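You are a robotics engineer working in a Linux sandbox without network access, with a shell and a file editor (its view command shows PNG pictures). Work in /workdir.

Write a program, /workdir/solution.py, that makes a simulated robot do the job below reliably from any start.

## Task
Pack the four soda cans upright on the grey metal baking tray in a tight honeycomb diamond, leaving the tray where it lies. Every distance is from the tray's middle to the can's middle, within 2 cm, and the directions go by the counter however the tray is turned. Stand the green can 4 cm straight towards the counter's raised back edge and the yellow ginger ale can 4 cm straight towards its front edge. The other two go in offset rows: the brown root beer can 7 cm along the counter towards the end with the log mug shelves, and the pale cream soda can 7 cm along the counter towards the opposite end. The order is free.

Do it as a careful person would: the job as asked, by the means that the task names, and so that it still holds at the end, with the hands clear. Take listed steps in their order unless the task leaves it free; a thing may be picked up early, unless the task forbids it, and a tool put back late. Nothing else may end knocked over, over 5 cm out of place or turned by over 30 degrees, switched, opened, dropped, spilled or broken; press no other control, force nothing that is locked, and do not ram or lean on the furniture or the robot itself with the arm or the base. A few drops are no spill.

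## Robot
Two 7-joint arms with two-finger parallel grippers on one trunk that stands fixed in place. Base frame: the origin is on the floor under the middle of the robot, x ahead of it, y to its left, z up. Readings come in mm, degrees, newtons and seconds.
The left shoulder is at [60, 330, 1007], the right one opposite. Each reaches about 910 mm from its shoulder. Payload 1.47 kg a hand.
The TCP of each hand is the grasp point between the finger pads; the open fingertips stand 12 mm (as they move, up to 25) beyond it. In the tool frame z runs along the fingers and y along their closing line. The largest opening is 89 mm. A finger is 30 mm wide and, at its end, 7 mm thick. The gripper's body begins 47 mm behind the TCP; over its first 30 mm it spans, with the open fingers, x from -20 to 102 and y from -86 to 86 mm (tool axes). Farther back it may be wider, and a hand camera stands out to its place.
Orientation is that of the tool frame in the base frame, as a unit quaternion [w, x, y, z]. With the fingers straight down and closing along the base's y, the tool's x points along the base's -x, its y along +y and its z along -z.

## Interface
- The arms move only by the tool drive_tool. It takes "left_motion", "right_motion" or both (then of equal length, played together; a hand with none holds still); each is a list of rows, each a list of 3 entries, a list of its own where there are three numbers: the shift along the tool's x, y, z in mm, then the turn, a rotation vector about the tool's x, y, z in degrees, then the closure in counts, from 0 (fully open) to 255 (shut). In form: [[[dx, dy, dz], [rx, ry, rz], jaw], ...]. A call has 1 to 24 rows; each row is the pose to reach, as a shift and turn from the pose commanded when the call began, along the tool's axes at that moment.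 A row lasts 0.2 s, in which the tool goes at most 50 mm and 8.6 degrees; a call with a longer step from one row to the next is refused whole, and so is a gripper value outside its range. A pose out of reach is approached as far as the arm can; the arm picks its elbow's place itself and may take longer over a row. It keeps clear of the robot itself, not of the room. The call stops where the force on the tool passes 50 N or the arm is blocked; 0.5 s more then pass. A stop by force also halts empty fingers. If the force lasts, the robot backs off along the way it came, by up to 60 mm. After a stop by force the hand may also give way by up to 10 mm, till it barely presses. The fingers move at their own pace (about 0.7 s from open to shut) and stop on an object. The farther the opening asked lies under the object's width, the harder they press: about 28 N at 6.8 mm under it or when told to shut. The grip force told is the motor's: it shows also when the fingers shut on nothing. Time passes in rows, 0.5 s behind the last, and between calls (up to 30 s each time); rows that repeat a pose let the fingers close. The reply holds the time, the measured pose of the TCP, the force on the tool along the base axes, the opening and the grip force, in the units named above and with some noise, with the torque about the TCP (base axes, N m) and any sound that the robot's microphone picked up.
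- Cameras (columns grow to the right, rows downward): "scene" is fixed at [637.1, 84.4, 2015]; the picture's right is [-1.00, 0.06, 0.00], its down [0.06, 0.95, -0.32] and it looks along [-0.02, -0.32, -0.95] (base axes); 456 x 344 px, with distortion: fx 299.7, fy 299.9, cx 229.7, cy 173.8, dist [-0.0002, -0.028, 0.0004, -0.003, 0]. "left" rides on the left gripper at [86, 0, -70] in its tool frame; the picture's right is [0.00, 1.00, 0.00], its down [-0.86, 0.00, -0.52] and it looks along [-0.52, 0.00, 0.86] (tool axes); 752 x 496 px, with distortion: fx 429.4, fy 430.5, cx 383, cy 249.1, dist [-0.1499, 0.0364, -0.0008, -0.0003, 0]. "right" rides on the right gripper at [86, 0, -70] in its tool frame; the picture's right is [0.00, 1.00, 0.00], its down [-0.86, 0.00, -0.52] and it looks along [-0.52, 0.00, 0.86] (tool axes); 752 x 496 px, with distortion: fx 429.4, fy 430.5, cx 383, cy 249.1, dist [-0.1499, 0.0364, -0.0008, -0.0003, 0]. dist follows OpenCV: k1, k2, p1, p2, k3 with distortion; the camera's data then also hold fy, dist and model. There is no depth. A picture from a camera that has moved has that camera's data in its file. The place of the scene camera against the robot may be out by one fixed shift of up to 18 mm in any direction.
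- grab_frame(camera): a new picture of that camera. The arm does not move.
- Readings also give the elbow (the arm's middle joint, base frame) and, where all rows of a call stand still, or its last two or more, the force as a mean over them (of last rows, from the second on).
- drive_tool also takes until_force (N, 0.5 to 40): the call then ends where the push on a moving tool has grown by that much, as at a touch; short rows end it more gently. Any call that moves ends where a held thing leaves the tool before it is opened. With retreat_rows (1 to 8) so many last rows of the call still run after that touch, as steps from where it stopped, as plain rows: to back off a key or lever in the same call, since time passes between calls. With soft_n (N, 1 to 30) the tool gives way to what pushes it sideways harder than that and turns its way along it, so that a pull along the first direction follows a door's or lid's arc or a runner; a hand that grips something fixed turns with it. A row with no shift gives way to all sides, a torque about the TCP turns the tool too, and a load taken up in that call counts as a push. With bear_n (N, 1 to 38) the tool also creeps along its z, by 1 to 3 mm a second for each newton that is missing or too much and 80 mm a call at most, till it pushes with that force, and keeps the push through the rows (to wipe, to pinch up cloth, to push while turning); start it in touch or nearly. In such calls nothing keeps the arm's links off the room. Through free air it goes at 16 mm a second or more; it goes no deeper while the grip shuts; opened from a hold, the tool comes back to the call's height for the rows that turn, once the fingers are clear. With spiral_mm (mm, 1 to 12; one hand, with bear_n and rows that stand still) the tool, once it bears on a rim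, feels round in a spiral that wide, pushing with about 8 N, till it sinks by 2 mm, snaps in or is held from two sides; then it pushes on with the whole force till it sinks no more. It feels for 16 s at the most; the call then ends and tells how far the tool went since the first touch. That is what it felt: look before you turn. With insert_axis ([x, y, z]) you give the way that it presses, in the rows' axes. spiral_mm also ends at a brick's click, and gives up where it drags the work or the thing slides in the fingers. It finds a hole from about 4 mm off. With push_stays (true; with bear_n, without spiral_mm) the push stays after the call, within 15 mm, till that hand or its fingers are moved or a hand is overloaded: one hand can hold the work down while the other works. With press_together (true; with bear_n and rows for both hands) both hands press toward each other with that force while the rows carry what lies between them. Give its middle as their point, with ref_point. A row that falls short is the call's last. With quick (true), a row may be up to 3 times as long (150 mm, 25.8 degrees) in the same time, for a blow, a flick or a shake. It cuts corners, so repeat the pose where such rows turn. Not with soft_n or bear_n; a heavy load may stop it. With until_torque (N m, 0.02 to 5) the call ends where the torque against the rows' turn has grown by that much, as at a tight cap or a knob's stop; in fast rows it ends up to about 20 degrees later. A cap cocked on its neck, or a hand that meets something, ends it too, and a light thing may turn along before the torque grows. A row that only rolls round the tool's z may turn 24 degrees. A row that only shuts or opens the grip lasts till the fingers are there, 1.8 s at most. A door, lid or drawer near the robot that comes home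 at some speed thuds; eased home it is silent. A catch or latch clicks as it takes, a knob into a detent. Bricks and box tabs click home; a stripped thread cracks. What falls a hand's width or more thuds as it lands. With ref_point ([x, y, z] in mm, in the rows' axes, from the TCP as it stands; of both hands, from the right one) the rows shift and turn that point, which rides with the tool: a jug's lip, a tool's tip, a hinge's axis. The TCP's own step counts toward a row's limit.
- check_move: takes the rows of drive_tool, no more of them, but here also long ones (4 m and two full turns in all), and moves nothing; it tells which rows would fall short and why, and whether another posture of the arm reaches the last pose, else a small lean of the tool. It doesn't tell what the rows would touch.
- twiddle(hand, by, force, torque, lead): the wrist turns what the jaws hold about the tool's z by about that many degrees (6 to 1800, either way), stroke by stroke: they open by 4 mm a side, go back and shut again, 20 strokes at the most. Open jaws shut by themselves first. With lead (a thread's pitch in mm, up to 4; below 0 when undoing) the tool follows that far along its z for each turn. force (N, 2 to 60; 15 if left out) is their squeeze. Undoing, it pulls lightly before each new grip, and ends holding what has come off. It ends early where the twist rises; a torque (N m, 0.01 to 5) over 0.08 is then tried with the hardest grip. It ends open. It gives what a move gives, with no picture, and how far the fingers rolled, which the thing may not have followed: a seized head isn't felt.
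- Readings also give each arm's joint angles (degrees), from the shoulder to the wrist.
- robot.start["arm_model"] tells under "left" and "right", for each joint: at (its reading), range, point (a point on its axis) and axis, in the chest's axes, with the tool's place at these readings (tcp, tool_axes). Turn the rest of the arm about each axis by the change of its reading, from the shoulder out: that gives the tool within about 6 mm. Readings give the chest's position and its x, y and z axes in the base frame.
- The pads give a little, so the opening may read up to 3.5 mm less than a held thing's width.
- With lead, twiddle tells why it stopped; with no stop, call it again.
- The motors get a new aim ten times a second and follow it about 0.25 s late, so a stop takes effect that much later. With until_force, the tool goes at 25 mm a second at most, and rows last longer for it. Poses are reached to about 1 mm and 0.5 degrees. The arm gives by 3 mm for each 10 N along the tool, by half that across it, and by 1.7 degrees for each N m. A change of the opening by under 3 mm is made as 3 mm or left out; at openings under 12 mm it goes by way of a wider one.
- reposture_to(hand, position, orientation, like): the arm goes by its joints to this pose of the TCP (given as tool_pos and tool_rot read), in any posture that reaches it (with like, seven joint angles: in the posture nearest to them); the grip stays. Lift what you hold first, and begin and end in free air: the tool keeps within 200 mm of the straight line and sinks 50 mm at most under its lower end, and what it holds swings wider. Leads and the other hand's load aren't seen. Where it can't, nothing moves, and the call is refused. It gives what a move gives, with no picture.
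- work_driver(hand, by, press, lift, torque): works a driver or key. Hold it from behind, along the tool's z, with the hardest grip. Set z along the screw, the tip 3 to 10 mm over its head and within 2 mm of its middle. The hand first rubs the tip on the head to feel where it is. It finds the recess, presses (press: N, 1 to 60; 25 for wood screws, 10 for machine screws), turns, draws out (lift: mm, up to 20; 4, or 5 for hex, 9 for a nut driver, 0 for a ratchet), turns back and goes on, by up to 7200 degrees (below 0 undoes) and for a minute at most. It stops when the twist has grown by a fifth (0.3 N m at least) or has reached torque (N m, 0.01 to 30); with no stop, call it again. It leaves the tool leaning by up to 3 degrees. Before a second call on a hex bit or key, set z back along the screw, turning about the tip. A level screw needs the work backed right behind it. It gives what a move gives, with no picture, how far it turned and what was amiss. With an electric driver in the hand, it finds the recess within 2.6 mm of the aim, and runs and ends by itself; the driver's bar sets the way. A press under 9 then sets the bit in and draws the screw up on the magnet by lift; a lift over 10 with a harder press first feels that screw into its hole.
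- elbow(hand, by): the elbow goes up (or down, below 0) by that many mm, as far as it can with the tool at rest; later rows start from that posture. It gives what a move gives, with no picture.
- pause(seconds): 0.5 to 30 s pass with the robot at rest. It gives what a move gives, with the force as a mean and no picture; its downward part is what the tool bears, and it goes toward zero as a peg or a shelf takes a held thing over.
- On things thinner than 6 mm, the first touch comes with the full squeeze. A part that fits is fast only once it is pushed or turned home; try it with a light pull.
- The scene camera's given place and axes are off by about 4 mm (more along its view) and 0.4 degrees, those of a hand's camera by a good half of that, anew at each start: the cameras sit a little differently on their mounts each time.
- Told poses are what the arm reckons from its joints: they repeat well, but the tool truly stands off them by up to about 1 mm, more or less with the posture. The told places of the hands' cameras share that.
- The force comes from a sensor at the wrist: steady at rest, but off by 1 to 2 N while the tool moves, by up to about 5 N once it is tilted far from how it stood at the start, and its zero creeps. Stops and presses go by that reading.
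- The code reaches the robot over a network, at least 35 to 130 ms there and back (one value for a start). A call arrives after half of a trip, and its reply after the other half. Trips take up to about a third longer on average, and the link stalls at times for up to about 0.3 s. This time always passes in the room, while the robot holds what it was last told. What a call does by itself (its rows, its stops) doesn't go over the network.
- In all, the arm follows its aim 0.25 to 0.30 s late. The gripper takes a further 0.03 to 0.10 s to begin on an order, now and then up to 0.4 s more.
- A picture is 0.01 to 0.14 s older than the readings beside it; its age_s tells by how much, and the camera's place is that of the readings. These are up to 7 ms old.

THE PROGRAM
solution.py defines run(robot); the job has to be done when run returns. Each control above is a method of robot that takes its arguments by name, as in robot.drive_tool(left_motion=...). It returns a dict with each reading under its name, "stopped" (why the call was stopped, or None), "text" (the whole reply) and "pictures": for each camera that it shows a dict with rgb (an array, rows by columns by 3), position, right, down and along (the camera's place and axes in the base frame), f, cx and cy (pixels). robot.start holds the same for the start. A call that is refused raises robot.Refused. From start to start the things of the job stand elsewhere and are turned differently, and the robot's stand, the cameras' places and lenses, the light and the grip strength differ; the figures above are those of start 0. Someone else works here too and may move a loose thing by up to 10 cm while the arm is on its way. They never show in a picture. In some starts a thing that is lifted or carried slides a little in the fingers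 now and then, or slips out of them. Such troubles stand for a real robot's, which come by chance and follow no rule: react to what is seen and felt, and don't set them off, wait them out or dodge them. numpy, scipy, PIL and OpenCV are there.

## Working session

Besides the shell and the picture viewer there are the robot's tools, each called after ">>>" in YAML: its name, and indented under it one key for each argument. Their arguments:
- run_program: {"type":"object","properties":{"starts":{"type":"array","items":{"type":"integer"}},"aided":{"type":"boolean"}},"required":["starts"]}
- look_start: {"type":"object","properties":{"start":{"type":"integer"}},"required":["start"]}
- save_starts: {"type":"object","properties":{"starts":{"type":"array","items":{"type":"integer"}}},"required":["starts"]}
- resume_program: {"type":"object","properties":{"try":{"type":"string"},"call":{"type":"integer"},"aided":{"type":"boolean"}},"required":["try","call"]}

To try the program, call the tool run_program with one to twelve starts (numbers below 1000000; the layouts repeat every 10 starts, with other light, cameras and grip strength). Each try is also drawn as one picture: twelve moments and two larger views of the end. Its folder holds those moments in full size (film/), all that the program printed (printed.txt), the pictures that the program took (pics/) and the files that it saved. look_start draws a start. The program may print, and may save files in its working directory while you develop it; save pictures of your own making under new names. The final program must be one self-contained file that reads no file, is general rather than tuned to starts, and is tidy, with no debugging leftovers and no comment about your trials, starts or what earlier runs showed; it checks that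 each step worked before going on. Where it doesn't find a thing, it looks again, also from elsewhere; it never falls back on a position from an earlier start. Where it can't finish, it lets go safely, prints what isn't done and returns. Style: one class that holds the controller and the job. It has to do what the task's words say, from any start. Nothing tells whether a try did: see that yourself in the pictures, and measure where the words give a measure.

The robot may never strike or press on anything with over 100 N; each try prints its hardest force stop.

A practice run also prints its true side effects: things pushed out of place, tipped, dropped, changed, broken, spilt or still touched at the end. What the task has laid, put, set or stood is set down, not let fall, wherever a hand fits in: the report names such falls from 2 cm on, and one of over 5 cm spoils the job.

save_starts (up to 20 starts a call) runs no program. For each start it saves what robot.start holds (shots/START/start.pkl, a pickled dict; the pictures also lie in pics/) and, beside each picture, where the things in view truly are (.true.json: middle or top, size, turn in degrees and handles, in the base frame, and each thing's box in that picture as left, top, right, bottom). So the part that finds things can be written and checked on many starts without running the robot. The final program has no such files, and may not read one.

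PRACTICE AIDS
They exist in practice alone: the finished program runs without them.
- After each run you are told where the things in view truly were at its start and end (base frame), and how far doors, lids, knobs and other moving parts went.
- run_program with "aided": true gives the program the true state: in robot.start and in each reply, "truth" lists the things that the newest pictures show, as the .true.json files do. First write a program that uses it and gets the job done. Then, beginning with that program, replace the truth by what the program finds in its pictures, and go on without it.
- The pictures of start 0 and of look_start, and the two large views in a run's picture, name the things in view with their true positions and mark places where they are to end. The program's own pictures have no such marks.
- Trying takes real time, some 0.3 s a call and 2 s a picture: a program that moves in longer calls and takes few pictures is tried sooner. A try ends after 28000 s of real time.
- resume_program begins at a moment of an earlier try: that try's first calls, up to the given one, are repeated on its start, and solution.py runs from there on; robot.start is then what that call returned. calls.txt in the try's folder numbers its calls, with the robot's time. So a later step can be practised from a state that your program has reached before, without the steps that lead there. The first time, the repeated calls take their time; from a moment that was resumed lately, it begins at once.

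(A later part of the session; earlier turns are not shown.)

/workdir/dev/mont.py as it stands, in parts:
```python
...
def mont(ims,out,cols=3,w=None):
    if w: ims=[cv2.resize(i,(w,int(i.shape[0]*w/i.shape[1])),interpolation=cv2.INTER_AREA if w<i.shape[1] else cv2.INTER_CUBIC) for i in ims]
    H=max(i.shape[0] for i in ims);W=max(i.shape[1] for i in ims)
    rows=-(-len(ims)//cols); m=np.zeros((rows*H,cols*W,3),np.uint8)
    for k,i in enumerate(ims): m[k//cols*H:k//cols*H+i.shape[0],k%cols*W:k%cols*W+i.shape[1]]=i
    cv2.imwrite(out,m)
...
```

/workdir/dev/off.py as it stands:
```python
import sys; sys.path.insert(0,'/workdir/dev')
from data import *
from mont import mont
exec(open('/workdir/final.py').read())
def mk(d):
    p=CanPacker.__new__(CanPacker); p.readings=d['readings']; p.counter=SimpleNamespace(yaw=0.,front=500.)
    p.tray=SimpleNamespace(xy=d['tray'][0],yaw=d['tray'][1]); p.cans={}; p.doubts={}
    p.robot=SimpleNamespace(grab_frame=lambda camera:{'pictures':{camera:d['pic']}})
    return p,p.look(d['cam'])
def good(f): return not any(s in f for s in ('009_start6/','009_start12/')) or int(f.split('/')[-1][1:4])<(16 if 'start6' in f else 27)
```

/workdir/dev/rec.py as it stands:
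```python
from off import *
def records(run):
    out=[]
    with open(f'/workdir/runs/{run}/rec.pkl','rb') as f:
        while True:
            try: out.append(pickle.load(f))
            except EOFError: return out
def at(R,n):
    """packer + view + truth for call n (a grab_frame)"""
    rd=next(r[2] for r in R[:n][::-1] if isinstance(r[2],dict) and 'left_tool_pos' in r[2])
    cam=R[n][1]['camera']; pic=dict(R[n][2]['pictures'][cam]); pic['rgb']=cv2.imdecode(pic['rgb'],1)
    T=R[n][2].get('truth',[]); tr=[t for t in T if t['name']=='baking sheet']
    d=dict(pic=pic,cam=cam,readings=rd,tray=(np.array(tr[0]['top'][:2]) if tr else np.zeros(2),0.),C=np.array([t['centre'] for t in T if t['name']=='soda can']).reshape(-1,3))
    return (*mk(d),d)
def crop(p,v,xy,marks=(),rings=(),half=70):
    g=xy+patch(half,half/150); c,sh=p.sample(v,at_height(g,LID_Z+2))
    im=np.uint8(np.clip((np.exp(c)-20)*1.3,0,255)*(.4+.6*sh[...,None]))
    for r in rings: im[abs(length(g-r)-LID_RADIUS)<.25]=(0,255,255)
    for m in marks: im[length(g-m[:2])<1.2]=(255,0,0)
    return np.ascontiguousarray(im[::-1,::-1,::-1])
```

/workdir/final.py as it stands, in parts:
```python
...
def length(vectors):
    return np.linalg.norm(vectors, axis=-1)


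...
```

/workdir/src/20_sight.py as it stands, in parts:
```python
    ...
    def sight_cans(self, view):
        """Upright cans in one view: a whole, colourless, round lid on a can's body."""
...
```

View /tmp/a.png

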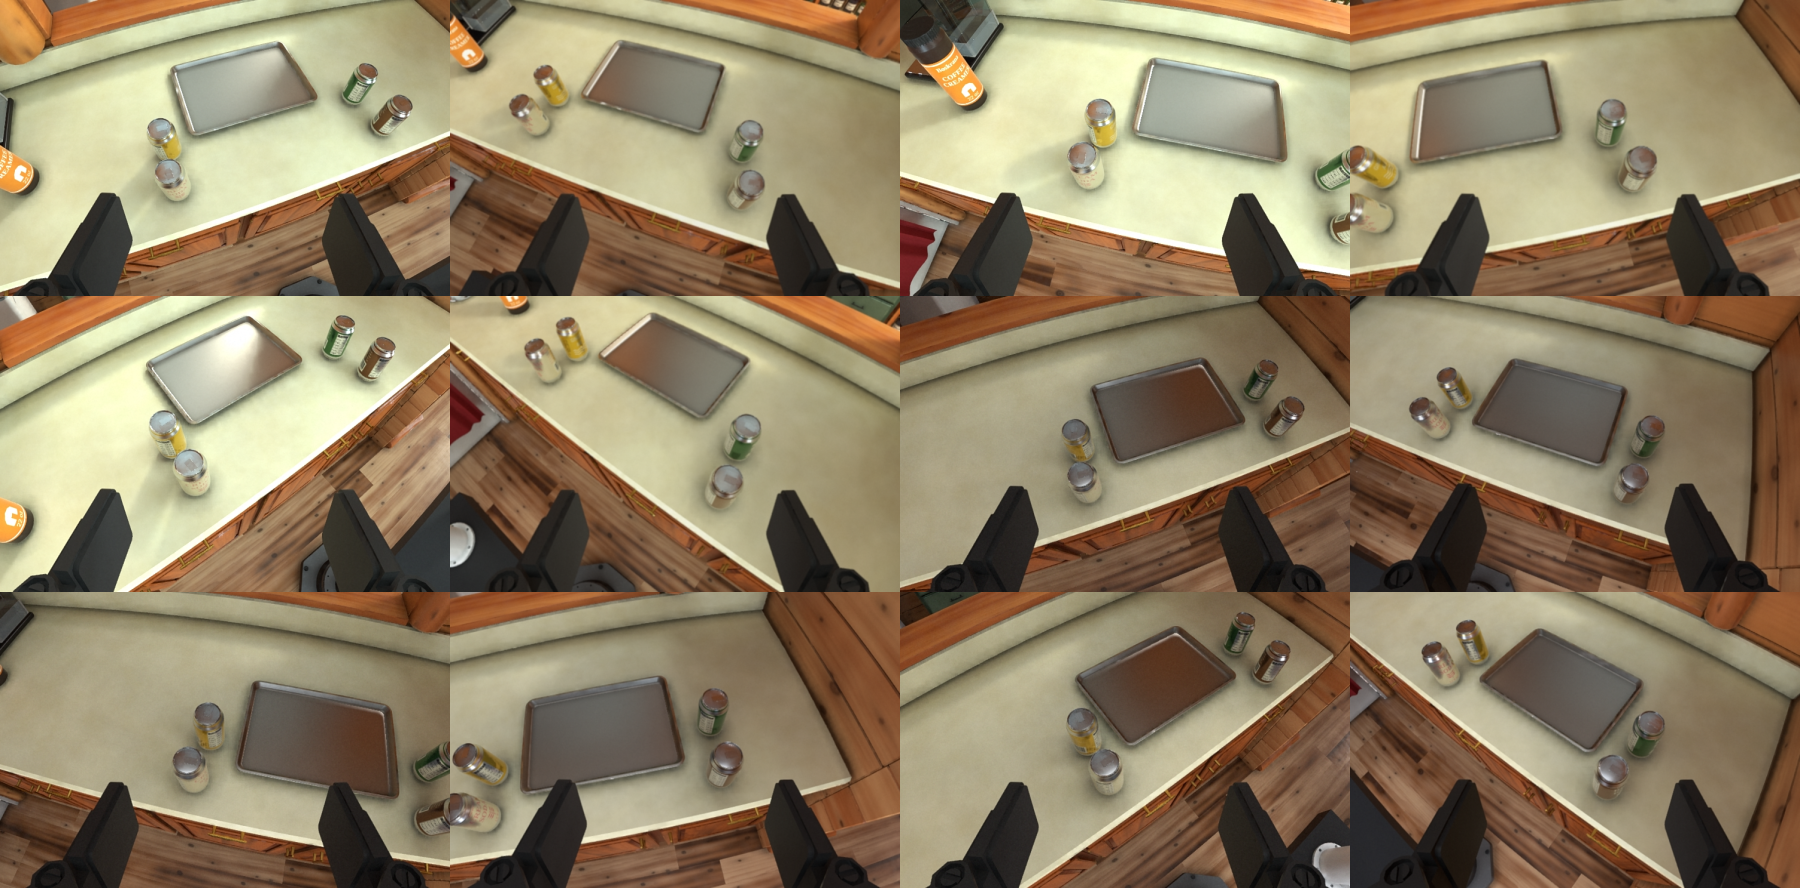

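```bash
cd /workdir/dev; cat > t15.py <<'E'
from rec import *
import os
ims=[]
for run in sorted(os.path.basename(r) for r in glob.glob('/workdir/runs/012_*')):
    R=records(run); G=[n for n,r in enumerate(R) if r[0]=='grab_frame']
    C=at(R,G[0])[2]['C'][:,:2]
    for k,n in enumerate(G[1:]):
        p,v,d=at(R,n)
        for s in p.sight_cans(v):
            if length(C-s.xy).min()>20: print(run,k,s.xy,round(s.score,2)); ims.append(crop(p,v,s.xy,(),[s.xy],130))
mont(ims,'/tmp/a.png',7,250)
E
python t15.py
```

```text
012_start20 0 [ 564. -317.] 0.42
012_start20 2 [ 569. -324.] 0.44
012_start20 2 [656. 131.] 0.38
012_start21 2 [662. 356.] 0.41
012_start22 0 [653. 269.] 0.4
012_start22 2 [649. 254.] 0.41
012_start22 2 [497. 165.] 0.38
012_start23 2 [ 568. -391.] 0.43
012_start23 4 [ 567. -355.] 0.43
012_start24 2 [655. 288.] 0.39
012_start26 2 [660. 275.] 0.41
012_start27 0 [658.  94.] 0.4
012_start27 2 [660.  78.] 0.39
012_start27 4 [ 556. -357.] 0.39
```

View /tmp/a.png

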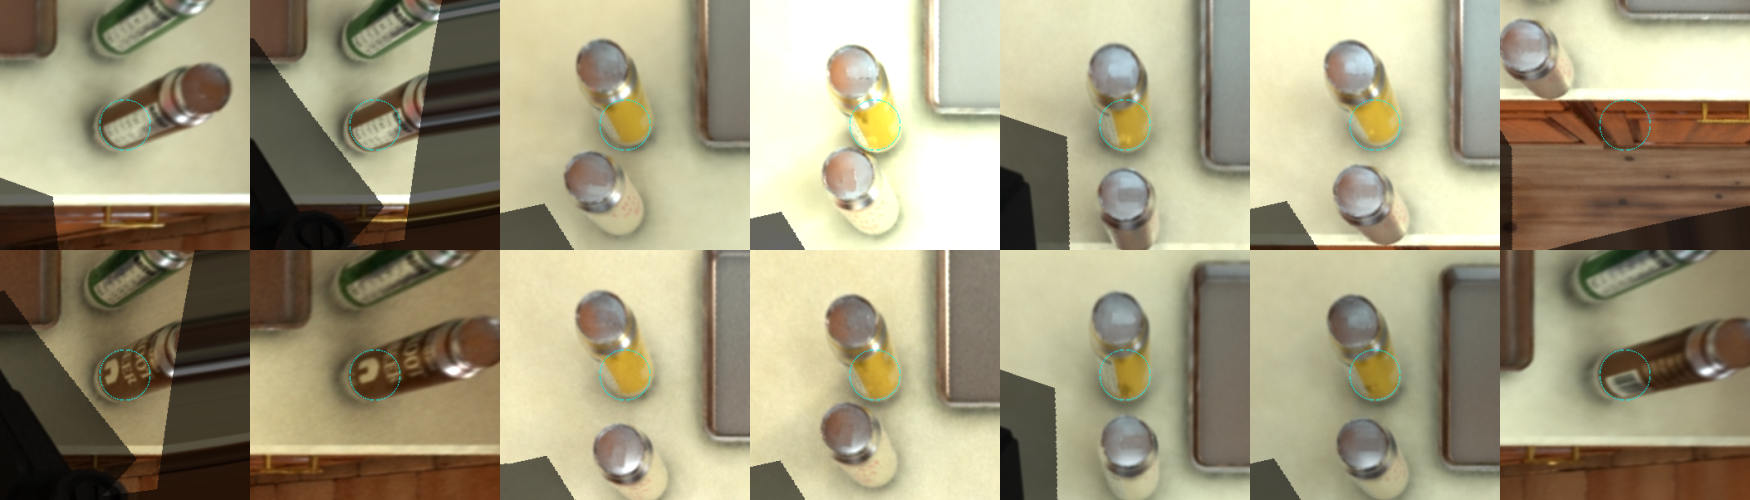

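```bash
cd /workdir; cat build.sh; wc -l src/*; cat src/00_head.py src/10_motion.py
```

```text
cd /workdir; cat src/00_head.py src/10_motion.py src/20_sight.py src/30_plan.py src/40_job.py > final.py
if [ "$1" = dev ]; then cat final.py dev/recorder.py > solution.py; else cp final.py solution.py; fi
python -m py_compile solution.py; python -m pyflakes final.py 2>/dev/null; wc -l solution.py
  116 src/00_head.py
   59 src/10_motion.py
  230 src/20_sight.py
  223 src/30_plan.py
  174 src/40_job.py
  802 total
"""Pack four soda cans upright on a baking tray in a honeycomb diamond.

Both hand cameras survey the counter. One can at a time is then gripped from the
side, carried low round the others and stood down by touch, until a survey shows
all four in place. Lengths are in mm and angles in degrees, in the base frame.
"""
from functools import cache
from itertools import combinations, product
from types import SimpleNamespace

import cv2
import numpy as np
from scipy import ndimage, sparse
from scipy.interpolate import interp1d
from scipy.optimize import linear_sum_assignment
from scipy.signal import fftconvolve
from scipy.sparse.csgraph import dijkstra
from scipy.spatial.transform import Rotation, Slerp

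# The counter and its things.
COUNTER_Z = 910.0
CAN_RADIUS, CAN_HEIGHT, LID_RADIUS = 33.0, 122.0, 26.3
LID_Z = COUNTER_Z + CAN_HEIGHT
TRAY_HALF, TRAY_CORNER, RIM_HEIGHT = np.array([133.0, 193.5]), 20.0, 18.0
AREA_MIDDLE, AREA_HALF = np.array([800.0, 0.0]), np.array([340.0, 700.0])

# Places from the tray's middle, in packing order: (towards the raised back edge,
# towards the mug shelves). Facing the back edge, the shelves are at the left end.
# Each place lies a few mm outwards, which leaves room for a finger between cans.
PLACES = {"green": (43.0, 0.0), "root beer": (0.0, 74.0),
          "cream soda": (0.0, -74.0), "ginger ale": (-43.0, 0.0)}
IN_PLACE = 9.0
MOST_MOVES, MOST_LEGS = 30, 40

# The cans' colours, as logarithms of red, green and blue against the counter's.
COLOURS = {"green": (-0.8, -0.55, -0.75), "root beer": (-0.7, -0.95, -1.1),
           "cream soda": (-0.2, -0.25, -0.25), "ginger ale": (-0.1, -0.25, -0.8)}
GREENNESS = np.float32([-0.5, 1.0, -0.5])
FAINT_EDGE = 0.03

# The robot.
SIDES = {"left": 1.0, "right": -1.0}
ARM_LENGTH, WRIST_TO_TCP, WRIST_OFFSET = 648.9, 247.0, 76.0
WIDEST, MIDDLING, NARROW, EMPTY = 88.9, 82.0, 76.0, 45.0

# Where the hands look from: (x, out from the tray, over the counter, turn inwards).
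LOOKOUTS = [(400.0, 220.0, 500.0, 19.0), (440.0, 150.0, 450.0, -12.0), (430.0, 320.0, 450.0, 36.0)]

# A grip is (dip of the fingers under the level, depth of the TCP under the lid).
# The deepest of each dip leaves the lid just clear of the palm.
DEEPEST = {55: 36, 50: 37, 45: 38, 40: 40, 35: 43, 30: 44, 25: 44, 20: 44}
GRIPS = [(dip, depth) for dip in DEEPEST for depth in (DEEPEST[dip], 29, 21)]
AXIS_AHEAD = 8.0
CARRY_LIFT = 45.0

# The planner's grid, the gaps that it needs and likes, and the cost of an easy move.
CELL, YAWS = 14.0, np.arange(-80.0, 81.0, 8.0)
LEAST_GAP, AMPLE = 3.0, 22.0
EASY = 25.0


def heading(yaw):
    """Level unit vectors (..., 2) that point along yaw."""
    return np.stack([np.cos(np.radians(yaw)), np.sin(np.radians(yaw))], -1)


def turned(xy, yaw):
    """The level vectors xy, turned by yaw."""
    xy, (c, s) = np.asarray(xy, float), np.moveaxis(heading(yaw), -1, 0)
    return np.stack([c * xy[..., 0] - s * xy[..., 1], s * xy[..., 0] + c * xy[..., 1]], -1)


def bearing(xy):
    return np.degrees(np.arctan2(xy[..., 1], xy[..., 0]))


def length(vectors):
    return np.linalg.norm(vectors, axis=-1)


def at_height(xy, z):
    return np.stack(np.broadcast_arrays(xy[..., 0], xy[..., 1], z), -1)


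def patch(half, cell):
    """A level grid of points round the origin."""
    nx, ny = np.broadcast_to(np.int32(np.divide(half, cell)), 2)
    return cell * np.moveaxis(np.mgrid[-nx:nx + 1, -ny:ny + 1], 0, -1)


def tray_outline(xy):
    """Distance from the tray's outline, in the tray's frame; below 0 inside it."""
    over = np.abs(xy) - TRAY_HALF + TRAY_CORNER
    return length(np.maximum(over, 0)) + np.minimum(over.max(-1), 0) - TRAY_CORNER


def tool_axes(yaw, dip):
    """Fingers along yaw, dipped under the level, closing level, the camera on top."""
    return Rotation.from_euler("ZYX", [yaw, dip - 90.0, 180.0], degrees=True).as_matrix()


class CanPacker:
    """Finds the tray and the cans, plans the moves and makes them."""

    def __init__(self, robot):
        self.robot = robot
        self.readings = robot.start
        self.shoulder = {hand: np.add(robot.start["chest position"],
                                      robot.start["arm_model"][hand]["point"][0])
                         for hand in SIDES}
        self.opening = dict.fromkeys(SIDES, WIDEST)
        self.counter = None
        self.tray = None
        self.cans = {}
        self.doubts = {}

    # ------------------------------------------------------------------ motion

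    def pose(self, hand):
        axes = Rotation.from_quat(np.roll(self.readings[f"{hand}_tool_rot"], -1)).as_matrix()
        return np.array(self.readings[f"{hand}_tool_pos"], float), axes

    def width(self, hand):
        return self.readings[f"{hand}_grip_width"]

    def play(self, hand, poses, **options):
        """Drive through the poses, one a row. False if the robot stopped on the way."""
        jaw = int(round(255 * (1 - self.opening[hand] / WIDEST)))
        for first in range(0, len(poses), 24):
            origin, axes = self.pose(hand)
            rows = [[((tcp - origin) @ axes).tolist(),
                     Rotation.from_matrix(axes.T @ aim).as_rotvec(degrees=True).tolist(), jaw]
                    for tcp, aim in poses[first:first + 24]]
            try:
                self.readings = self.robot.drive_tool(**{f"{hand}_motion": rows}, **options)
            except self.robot.Refused:
                return False
            if self.readings["stopped"]:
                return False
        return True

    def glide(self, hand, poses, step=20.0, **options):
        """Go through the poses at step mm a row. True if the hand got to the last."""
        poses = [self.pose(hand), *poses]
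        points = np.array([tcp for tcp, _ in poses])
        turns = Rotation.from_matrix([axes for _, axes in poses])
        angles = np.degrees((turns[:-1].inv() * turns[1:]).magnitude())
        rows = np.maximum(length(np.diff(points, axis=0)) / step, angles / min(step / 5, 7))
        marks = np.concatenate([[0], np.cumsum(rows + 1e-6)])
        times = np.linspace(0, marks[-1], int(np.ceil(marks[-1])) + 1)[1:]
        way = zip(interp1d(marks, points, axis=0)(times), Slerp(marks, turns)(times).as_matrix())
        moved = self.play(hand, [*way, poses[-1]], **options)
        return moved and length(self.pose(hand)[0] - points[-1]) < 8

    def set_opening(self, hand, opening):
        self.opening[hand] = opening
        self.play(hand, [self.pose(hand)] * 2)

    def go_to_lookout(self, hand, lookout):
        """Go there by the joints, so that the arm ends with its elbow up."""
        x, out, up, inwards = lookout
        y = SIDES[hand] * out + (self.tray.xy[1] if self.tray else 0.0)
        tcp = np.array([x, np.clip(y, -520, 520), COUNTER_Z + up])
        axes = tool_axes(-SIDES[hand] * inwards, 32.0)
        if length(self.pose(hand)[0] - tcp) < 35:
            return
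        turn = -SIDES[hand] * float(bearing(tcp - WRIST_TO_TCP * axes[:, 2] - self.shoulder[hand]))
        try:
            self.readings = self.robot.reposture_to(
                hand=hand, position=tcp.tolist(),
                orientation=np.roll(Rotation.from_matrix(axes).as_quat(), 1).tolist(),
                like=[turn, -25.0, 0.0, 115.0, 0.0, 55.0, 0.0])
        except self.robot.Refused:
            self.glide(hand, [(tcp, axes)], 40)
```

```bash
cd /workdir; cat src/20_sight.py
```

```text
    # ------------------------------------------------------------------- sight

    def look(self, camera):
        """A view: a new picture's log colours, its lens, and where no finger hides it."""
        picture = self.robot.grab_frame(camera=camera)["pictures"][camera]
        view = SimpleNamespace(
            eye=np.array(picture["position"], float),
            axes=np.array([picture[key] for key in ("right", "down", "along")], float),
            focal=np.array([picture["f"], picture.get("fy", picture["f"])]),
            centre=np.array([picture["cx"], picture["cy"]]),
            dist=picture.get("dist", np.zeros(5)),
            colour=np.log(np.float32(picture["rgb"]) + 20),
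            clear=np.ones(np.shape(picture["rgb"])[:2], np.float32))
        if camera in SIDES:
            tcp, axes = self.pose(camera)
            half = self.width(camera) / 2
            for side in (-1, 1):
                finger = product((-19, 19), (side * (half - 3), side * (half + 17)), (-32, 24))
                self.hide(view, tcp + np.array(list(finger)) @ axes.T)
        return view

    def hide(self, view, points):
        outline = np.int32(self.pixels(view, points.reshape(-1, 3)))
        cv2.fillConvexPoly(view.clear, cv2.convexHull(outline), 0)

    @staticmethod
    def pixels(view, points):
        local = (points - view.eye) @ view.axes.T
        flat = local[..., :2] / np.maximum(local[..., 2:], 1.0)
        x, y = np.moveaxis(flat / np.maximum(length(flat) / 2, 1)[..., None], -1, 0)
        k1, k2, p1, p2, k3 = view.dist
        r2 = x * x + y * y
        scale = 1 + r2 * (k1 + r2 * (k2 + r2 * k3))
        bent = np.stack([x * scale + 2 * p1 * x * y + p2 * (r2 + 2 * x * x),
                         y * scale + 2 * p2 * x * y + p1 * (r2 + 2 * y * y)], -1)
        return bent * view.focal + view.centre

    def sample(self, view, points, blur=0.0):
        """The colours at a grid of points, and which of them the view shows."""
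        where = np.float32(self.pixels(view, points))
        picture = cv2.GaussianBlur(view.colour, (0, 0), max(blur, 0.6))
        colours = cv2.remap(picture, where, None, cv2.INTER_LINEAR, None, cv2.BORDER_REPLICATE)
        return colours, cv2.remap(view.clear, where, None, cv2.INTER_LINEAR) > 0.99

    def edges(self, view, grid, z):
        """Edges on a level grid, as complex numbers of size up to 1.

        Rises point to the greener side, which is the counter's. Lines have twice
        the angle of any edge's normal.
        """
        pixels_a_cell = length(grid[1, 0] - grid[0, 0]) * view.focal[0] / (view.eye[2] - z)
        colours, shown = self.sample(view, at_height(grid, z), 0.3 * pixels_a_cell)
        colours = cv2.GaussianBlur(2 * colours - colours.mean(-1, keepdims=True), (0, 0), 0.8)
        dx, dy = np.gradient(colours, axis=(0, 1))
        slopes = (dx + 1j * dy) * shown[..., None]
        rises = slopes @ GREENNESS
        return SimpleNamespace(
            rises=rises / np.hypot(np.abs(rises), FAINT_EDGE), shown=shown,
            lines=(slopes ** 2).mean(-1) / ((np.abs(slopes) ** 2).mean(-1) + FAINT_EDGE ** 2))

    @staticmethod
    def stencil(distance, blur, order=1):
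        """The edges that an outline makes, from a map of the distance to it."""
        dx, dy = np.gradient(distance)
        weight = np.exp(-0.5 * (distance / blur) ** 2)
        return np.complex64(weight / weight.sum() * np.exp(1j * order * np.arctan2(dy, dx)))

    @staticmethod
    def match(edges, stencil):
        return fftconvolve(edges, np.conj(stencil[::-1, ::-1]), "same").real

    def fit_outline(self, views, outline, reach, z, grid, yaws):
        """Where, and how turned, an outline (a distance function) fits the views best."""
        cell = length(grid[1, 0] - grid[0, 0])
        rises = sum(self.edges(view, grid, z).rises for view in views)
        fits = []
        for yaw in yaws:
            score = self.match(rises, self.stencil(outline(turned(patch(reach, cell), -yaw)), cell))
            best = np.unravel_index(score.argmax(), score.shape)
            fits.append(SimpleNamespace(score=score[best], xy=grid[best], yaw=yaw))
        return max(fits, key=lambda fit: fit.score)

    def find_counter(self, views):
        """The direction to the counter's back edge and where its front edge is, or None."""
        edge = self.fit_outline(views, lambda xy: xy[..., 0], (200, 450), COUNTER_Z,
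                                patch((200, 600), 4.0) + (520, 0), np.arange(-20.0, 21.0))
        if edge.score < 0.4:
            return None
        return SimpleNamespace(yaw=edge.yaw, front=edge.xy @ heading(edge.yaw))

    def find_tray(self, views):
        """The tray's middle and turn, or None."""
        shape = views, tray_outline, 240, COUNTER_Z + RIM_HEIGHT
        rough = self.fit_outline(*shape, AREA_MIDDLE + patch(AREA_HALF, 5.0), np.arange(-90, 90, 4.5))
        tray = self.fit_outline(*shape, rough.xy + patch(240, 2.0), rough.yaw + np.arange(-3, 4))
        return tray if tray.score > 0.35 else None

    def sight_cans(self, view):
        """Upright cans in one view: a whole, colourless, round lid on a can's body."""
        cell, above = 2.0, view.eye[2] - LID_Z - 2
        grid = AREA_MIDDLE + patch(AREA_HALF, cell)
        edges = self.edges(view, grid, LID_Z + 2)
        ring = self.stencil(length(patch(CAN_RADIUS + 2, cell)) - LID_RADIUS, 1.2, order=2)
        lids = self.match(edges.lines, ring)
        whole = self.match(np.float32(edges.shown), np.abs(ring)) > 0.93

        def along(xy, angles, z):
            """Mean edge along points of the can's wall, at the best of a few radii."""
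            wall = xy + (CAN_RADIUS + np.arange(-3, 4.0))[:, None, None] * heading(angles)
            seen = view.eye[:2] + (wall - view.eye[:2]) * np.c_[above / (view.eye[2] - z)]
            lines = ndimage.map_coordinates(edges.lines, (seen - grid[0, 0]).T / cell, order=1).T
            return (lines * np.exp(-2j * np.radians(angles))).real.mean(-1).max()

        sightings, heights = [], COUNTER_Z + np.linspace(15, 102, 10)
        peaks = whole & (lids > 0.3) & (lids == ndimage.maximum_filter(lids, 9))
        for xy, rim in zip(grid[peaks], lids[peaks]):
            away, facing = length(view.eye[:2] - xy), bearing(view.eye[:2] - xy)
            flank = np.degrees(np.arccos(CAN_RADIUS / max(away, CAN_RADIUS)))
            front = facing + flank * np.linspace(-0.7, 0.7, 9)
            body = np.mean([along(xy, facing + flank, heights), along(xy, facing - flank, heights),
                            along(xy, front, COUNTER_Z + 10), along(xy, front, LID_Z - 13)])
            tint = self.sample(view, at_height(xy + patch(16, cell), LID_Z))[0] @ GREENNESS
            stain = max(np.percentile(tint, 90) - np.median(tint) - 0.04, 0)
            slant = away / above
            score = rim + 0.45 * min(slant, 1) * (body - rim) - 2 * stain
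            if score > 0.38 and slant < 1.8:
                doubt = 3.5 + above * (1 + slant ** 2) / 80
                sightings.append(SimpleNamespace(xy=xy, score=score, doubt=doubt))
        best = []
        for sighting in sorted(sightings, key=lambda sighting: -sighting.score):
            if all(length(sighting.xy - other.xy) > 55 for other in best):
                sighting.xy = self.centre_can(view, sighting.xy)
                best.append(sighting)
        return best

    def centre_can(self, view, xy):
        """The spot near xy where both the lid's rim and the shoulder fit best."""
        around, distance = patch(48, 1.0), length(patch(36, 1.0))
        score = sum(self.match(self.edges(view, xy + around, z).lines,
                               self.stencil(distance - radius, 1.2, order=2))
                    for radius, z in ((LID_RADIUS, LID_Z + 2), (CAN_RADIUS, LID_Z - 11)))
        near = length(around) < 13
        return xy + around[near][score[near].argmax()]

    def find_cans(self, views):
        """The cans that the views show, the surest first, each with a bound on its error."""
        groups = []
        for sighting in (sighting for view in views for sighting in self.sight_cans(view)):
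            near = [group for group in groups if length(group[0].xy - sighting.xy) < 40]
            if near:
                near[0].append(sighting)
            else:
                groups.append([sighting])
        cans = []
        for group in groups:
            doubts = np.array([sighting.doubt for sighting in group])
            xy = np.average([sighting.xy for sighting in group], axis=0, weights=doubts ** -3)
            expected = any(length(xy - known) < 20 for known in self.cans.values())
            score = sum(sighting.score for sighting in group) + 0.15 * expected
            if score > 0.55:
                cans.append(SimpleNamespace(xy=xy, score=score, doubt=doubts.min()))
        return sorted(cans, key=lambda can: -can.score)

    def colour_shares(self, views, can, cans):
        """How much of a can's visible wall has each of COLOURS; slanted views count more."""
        votes, total = np.zeros(len(COLOURS)), 0.05
        heights = np.linspace(COUNTER_Z + 25, LID_Z - 25, 16)[:, None]
        for view in views:
            counter, shown = self.sample(view, at_height(AREA_MIDDLE + patch(AREA_HALF, 12.0), COUNTER_Z))
            to_eye = view.eye[:2] - can.xy
            wall = at_height(can.xy + CAN_RADIUS * heading(bearing(to_eye) + np.arange(-50, 51, 5)), heights)
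            colours, clear = self.sample(view, wall)
            rays = wall + (view.eye - wall) * np.multiply.outer(
                np.linspace(0, 1, 8), (LID_Z - heights) / (view.eye[2] - heights))[..., None]
            for other in cans:
                if other is not can:
                    clear &= length(rays[..., :2] - other.xy).min(0) > CAN_RADIUS + 3
            if clear.any() and shown.any():
                off = colours[clear, None] - np.median(counter[shown], 0) - list(COLOURS.values())
                nearest = length(off - 0.8 * off.mean(-1, keepdims=True)).argmin(-1)
                weight = np.clip(length(to_eye) / (view.eye[2] - LID_Z) - 0.3, 0, 0.7) / clear.size
                votes += weight * np.bincount(nearest, minlength=len(COLOURS))
                total += weight * len(nearest)
        return dict(zip(COLOURS, votes / total))

    def update_cans(self, views, held=None):
        """Name the cans in view by colour and last place, and note where they stand.

        Returns the share of its own colour for each can that was seen.
        """
        names = [name for name in PLACES if name != held]
        cans = self.find_cans(views)[:len(names)]
        shares = [self.colour_shares(views, can, cans) for can in cans]
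        costs = [[min(length(can.xy - self.cans.get(name, np.inf)) / 50, 1.2) - share[name]
                  for name in names] for can, share in zip(cans, shares)]
        seen = {}
        for i, j in zip(*linear_sum_assignment(np.reshape(costs, (-1, len(names))))):
            can, name = cans[i], names[j]
            doubt = self.doubts.get(name, np.inf)
            if can.doubt <= doubt or length(can.xy - self.cans[name]) > can.doubt + doubt:
                self.cans[name], self.doubts[name] = can.xy, can.doubt
            seen[name] = shares[i][name]
        return seen

    def update_tray(self, views, tolerance):
        """Note where the tray is, if it is off by more than that. False if it isn't seen."""
        tray = self.find_tray(views)
        if tray is None:
            return False
        if self.tray is None or max(length(tray.xy - self.tray.xy),
                                    abs((tray.yaw - self.tray.yaw + 90) % 180 - 90)) > tolerance:
            self.tray = tray
        return True

    def lid_lines(self, view, move, centre, half):
        """Fine edges round a lid's centre, on a level grid that is turned with the hand."""
        yaw = bearing(self.pose(move.hand)[1][:, 2])
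        return self.edges(view, centre[:2] + turned(patch(half, 0.5), yaw), centre[2]).lines

    def lid_pattern(self, view, move, centre):
        return self.lid_lines(view, move, centre, 30) * (length(patch(30, 0.5)) < LID_RADIUS + 2)

    def lid_shift(self, view, move, centre, pattern):
        """How far the lid with that pattern is from centre: (ahead, to the left, down)."""
        drops = np.arange(-6.0, CARRY_LIFT + 12, 2.0)
        scores = np.array([self.match(self.lid_lines(view, move, centre - (0, 0, drop), 50), pattern)
                           for drop in drops])
        level, i, j = np.unravel_index(scores.argmax(), scores.shape)
        return np.append(patch(50, 0.5)[i, j], drops[level])
```

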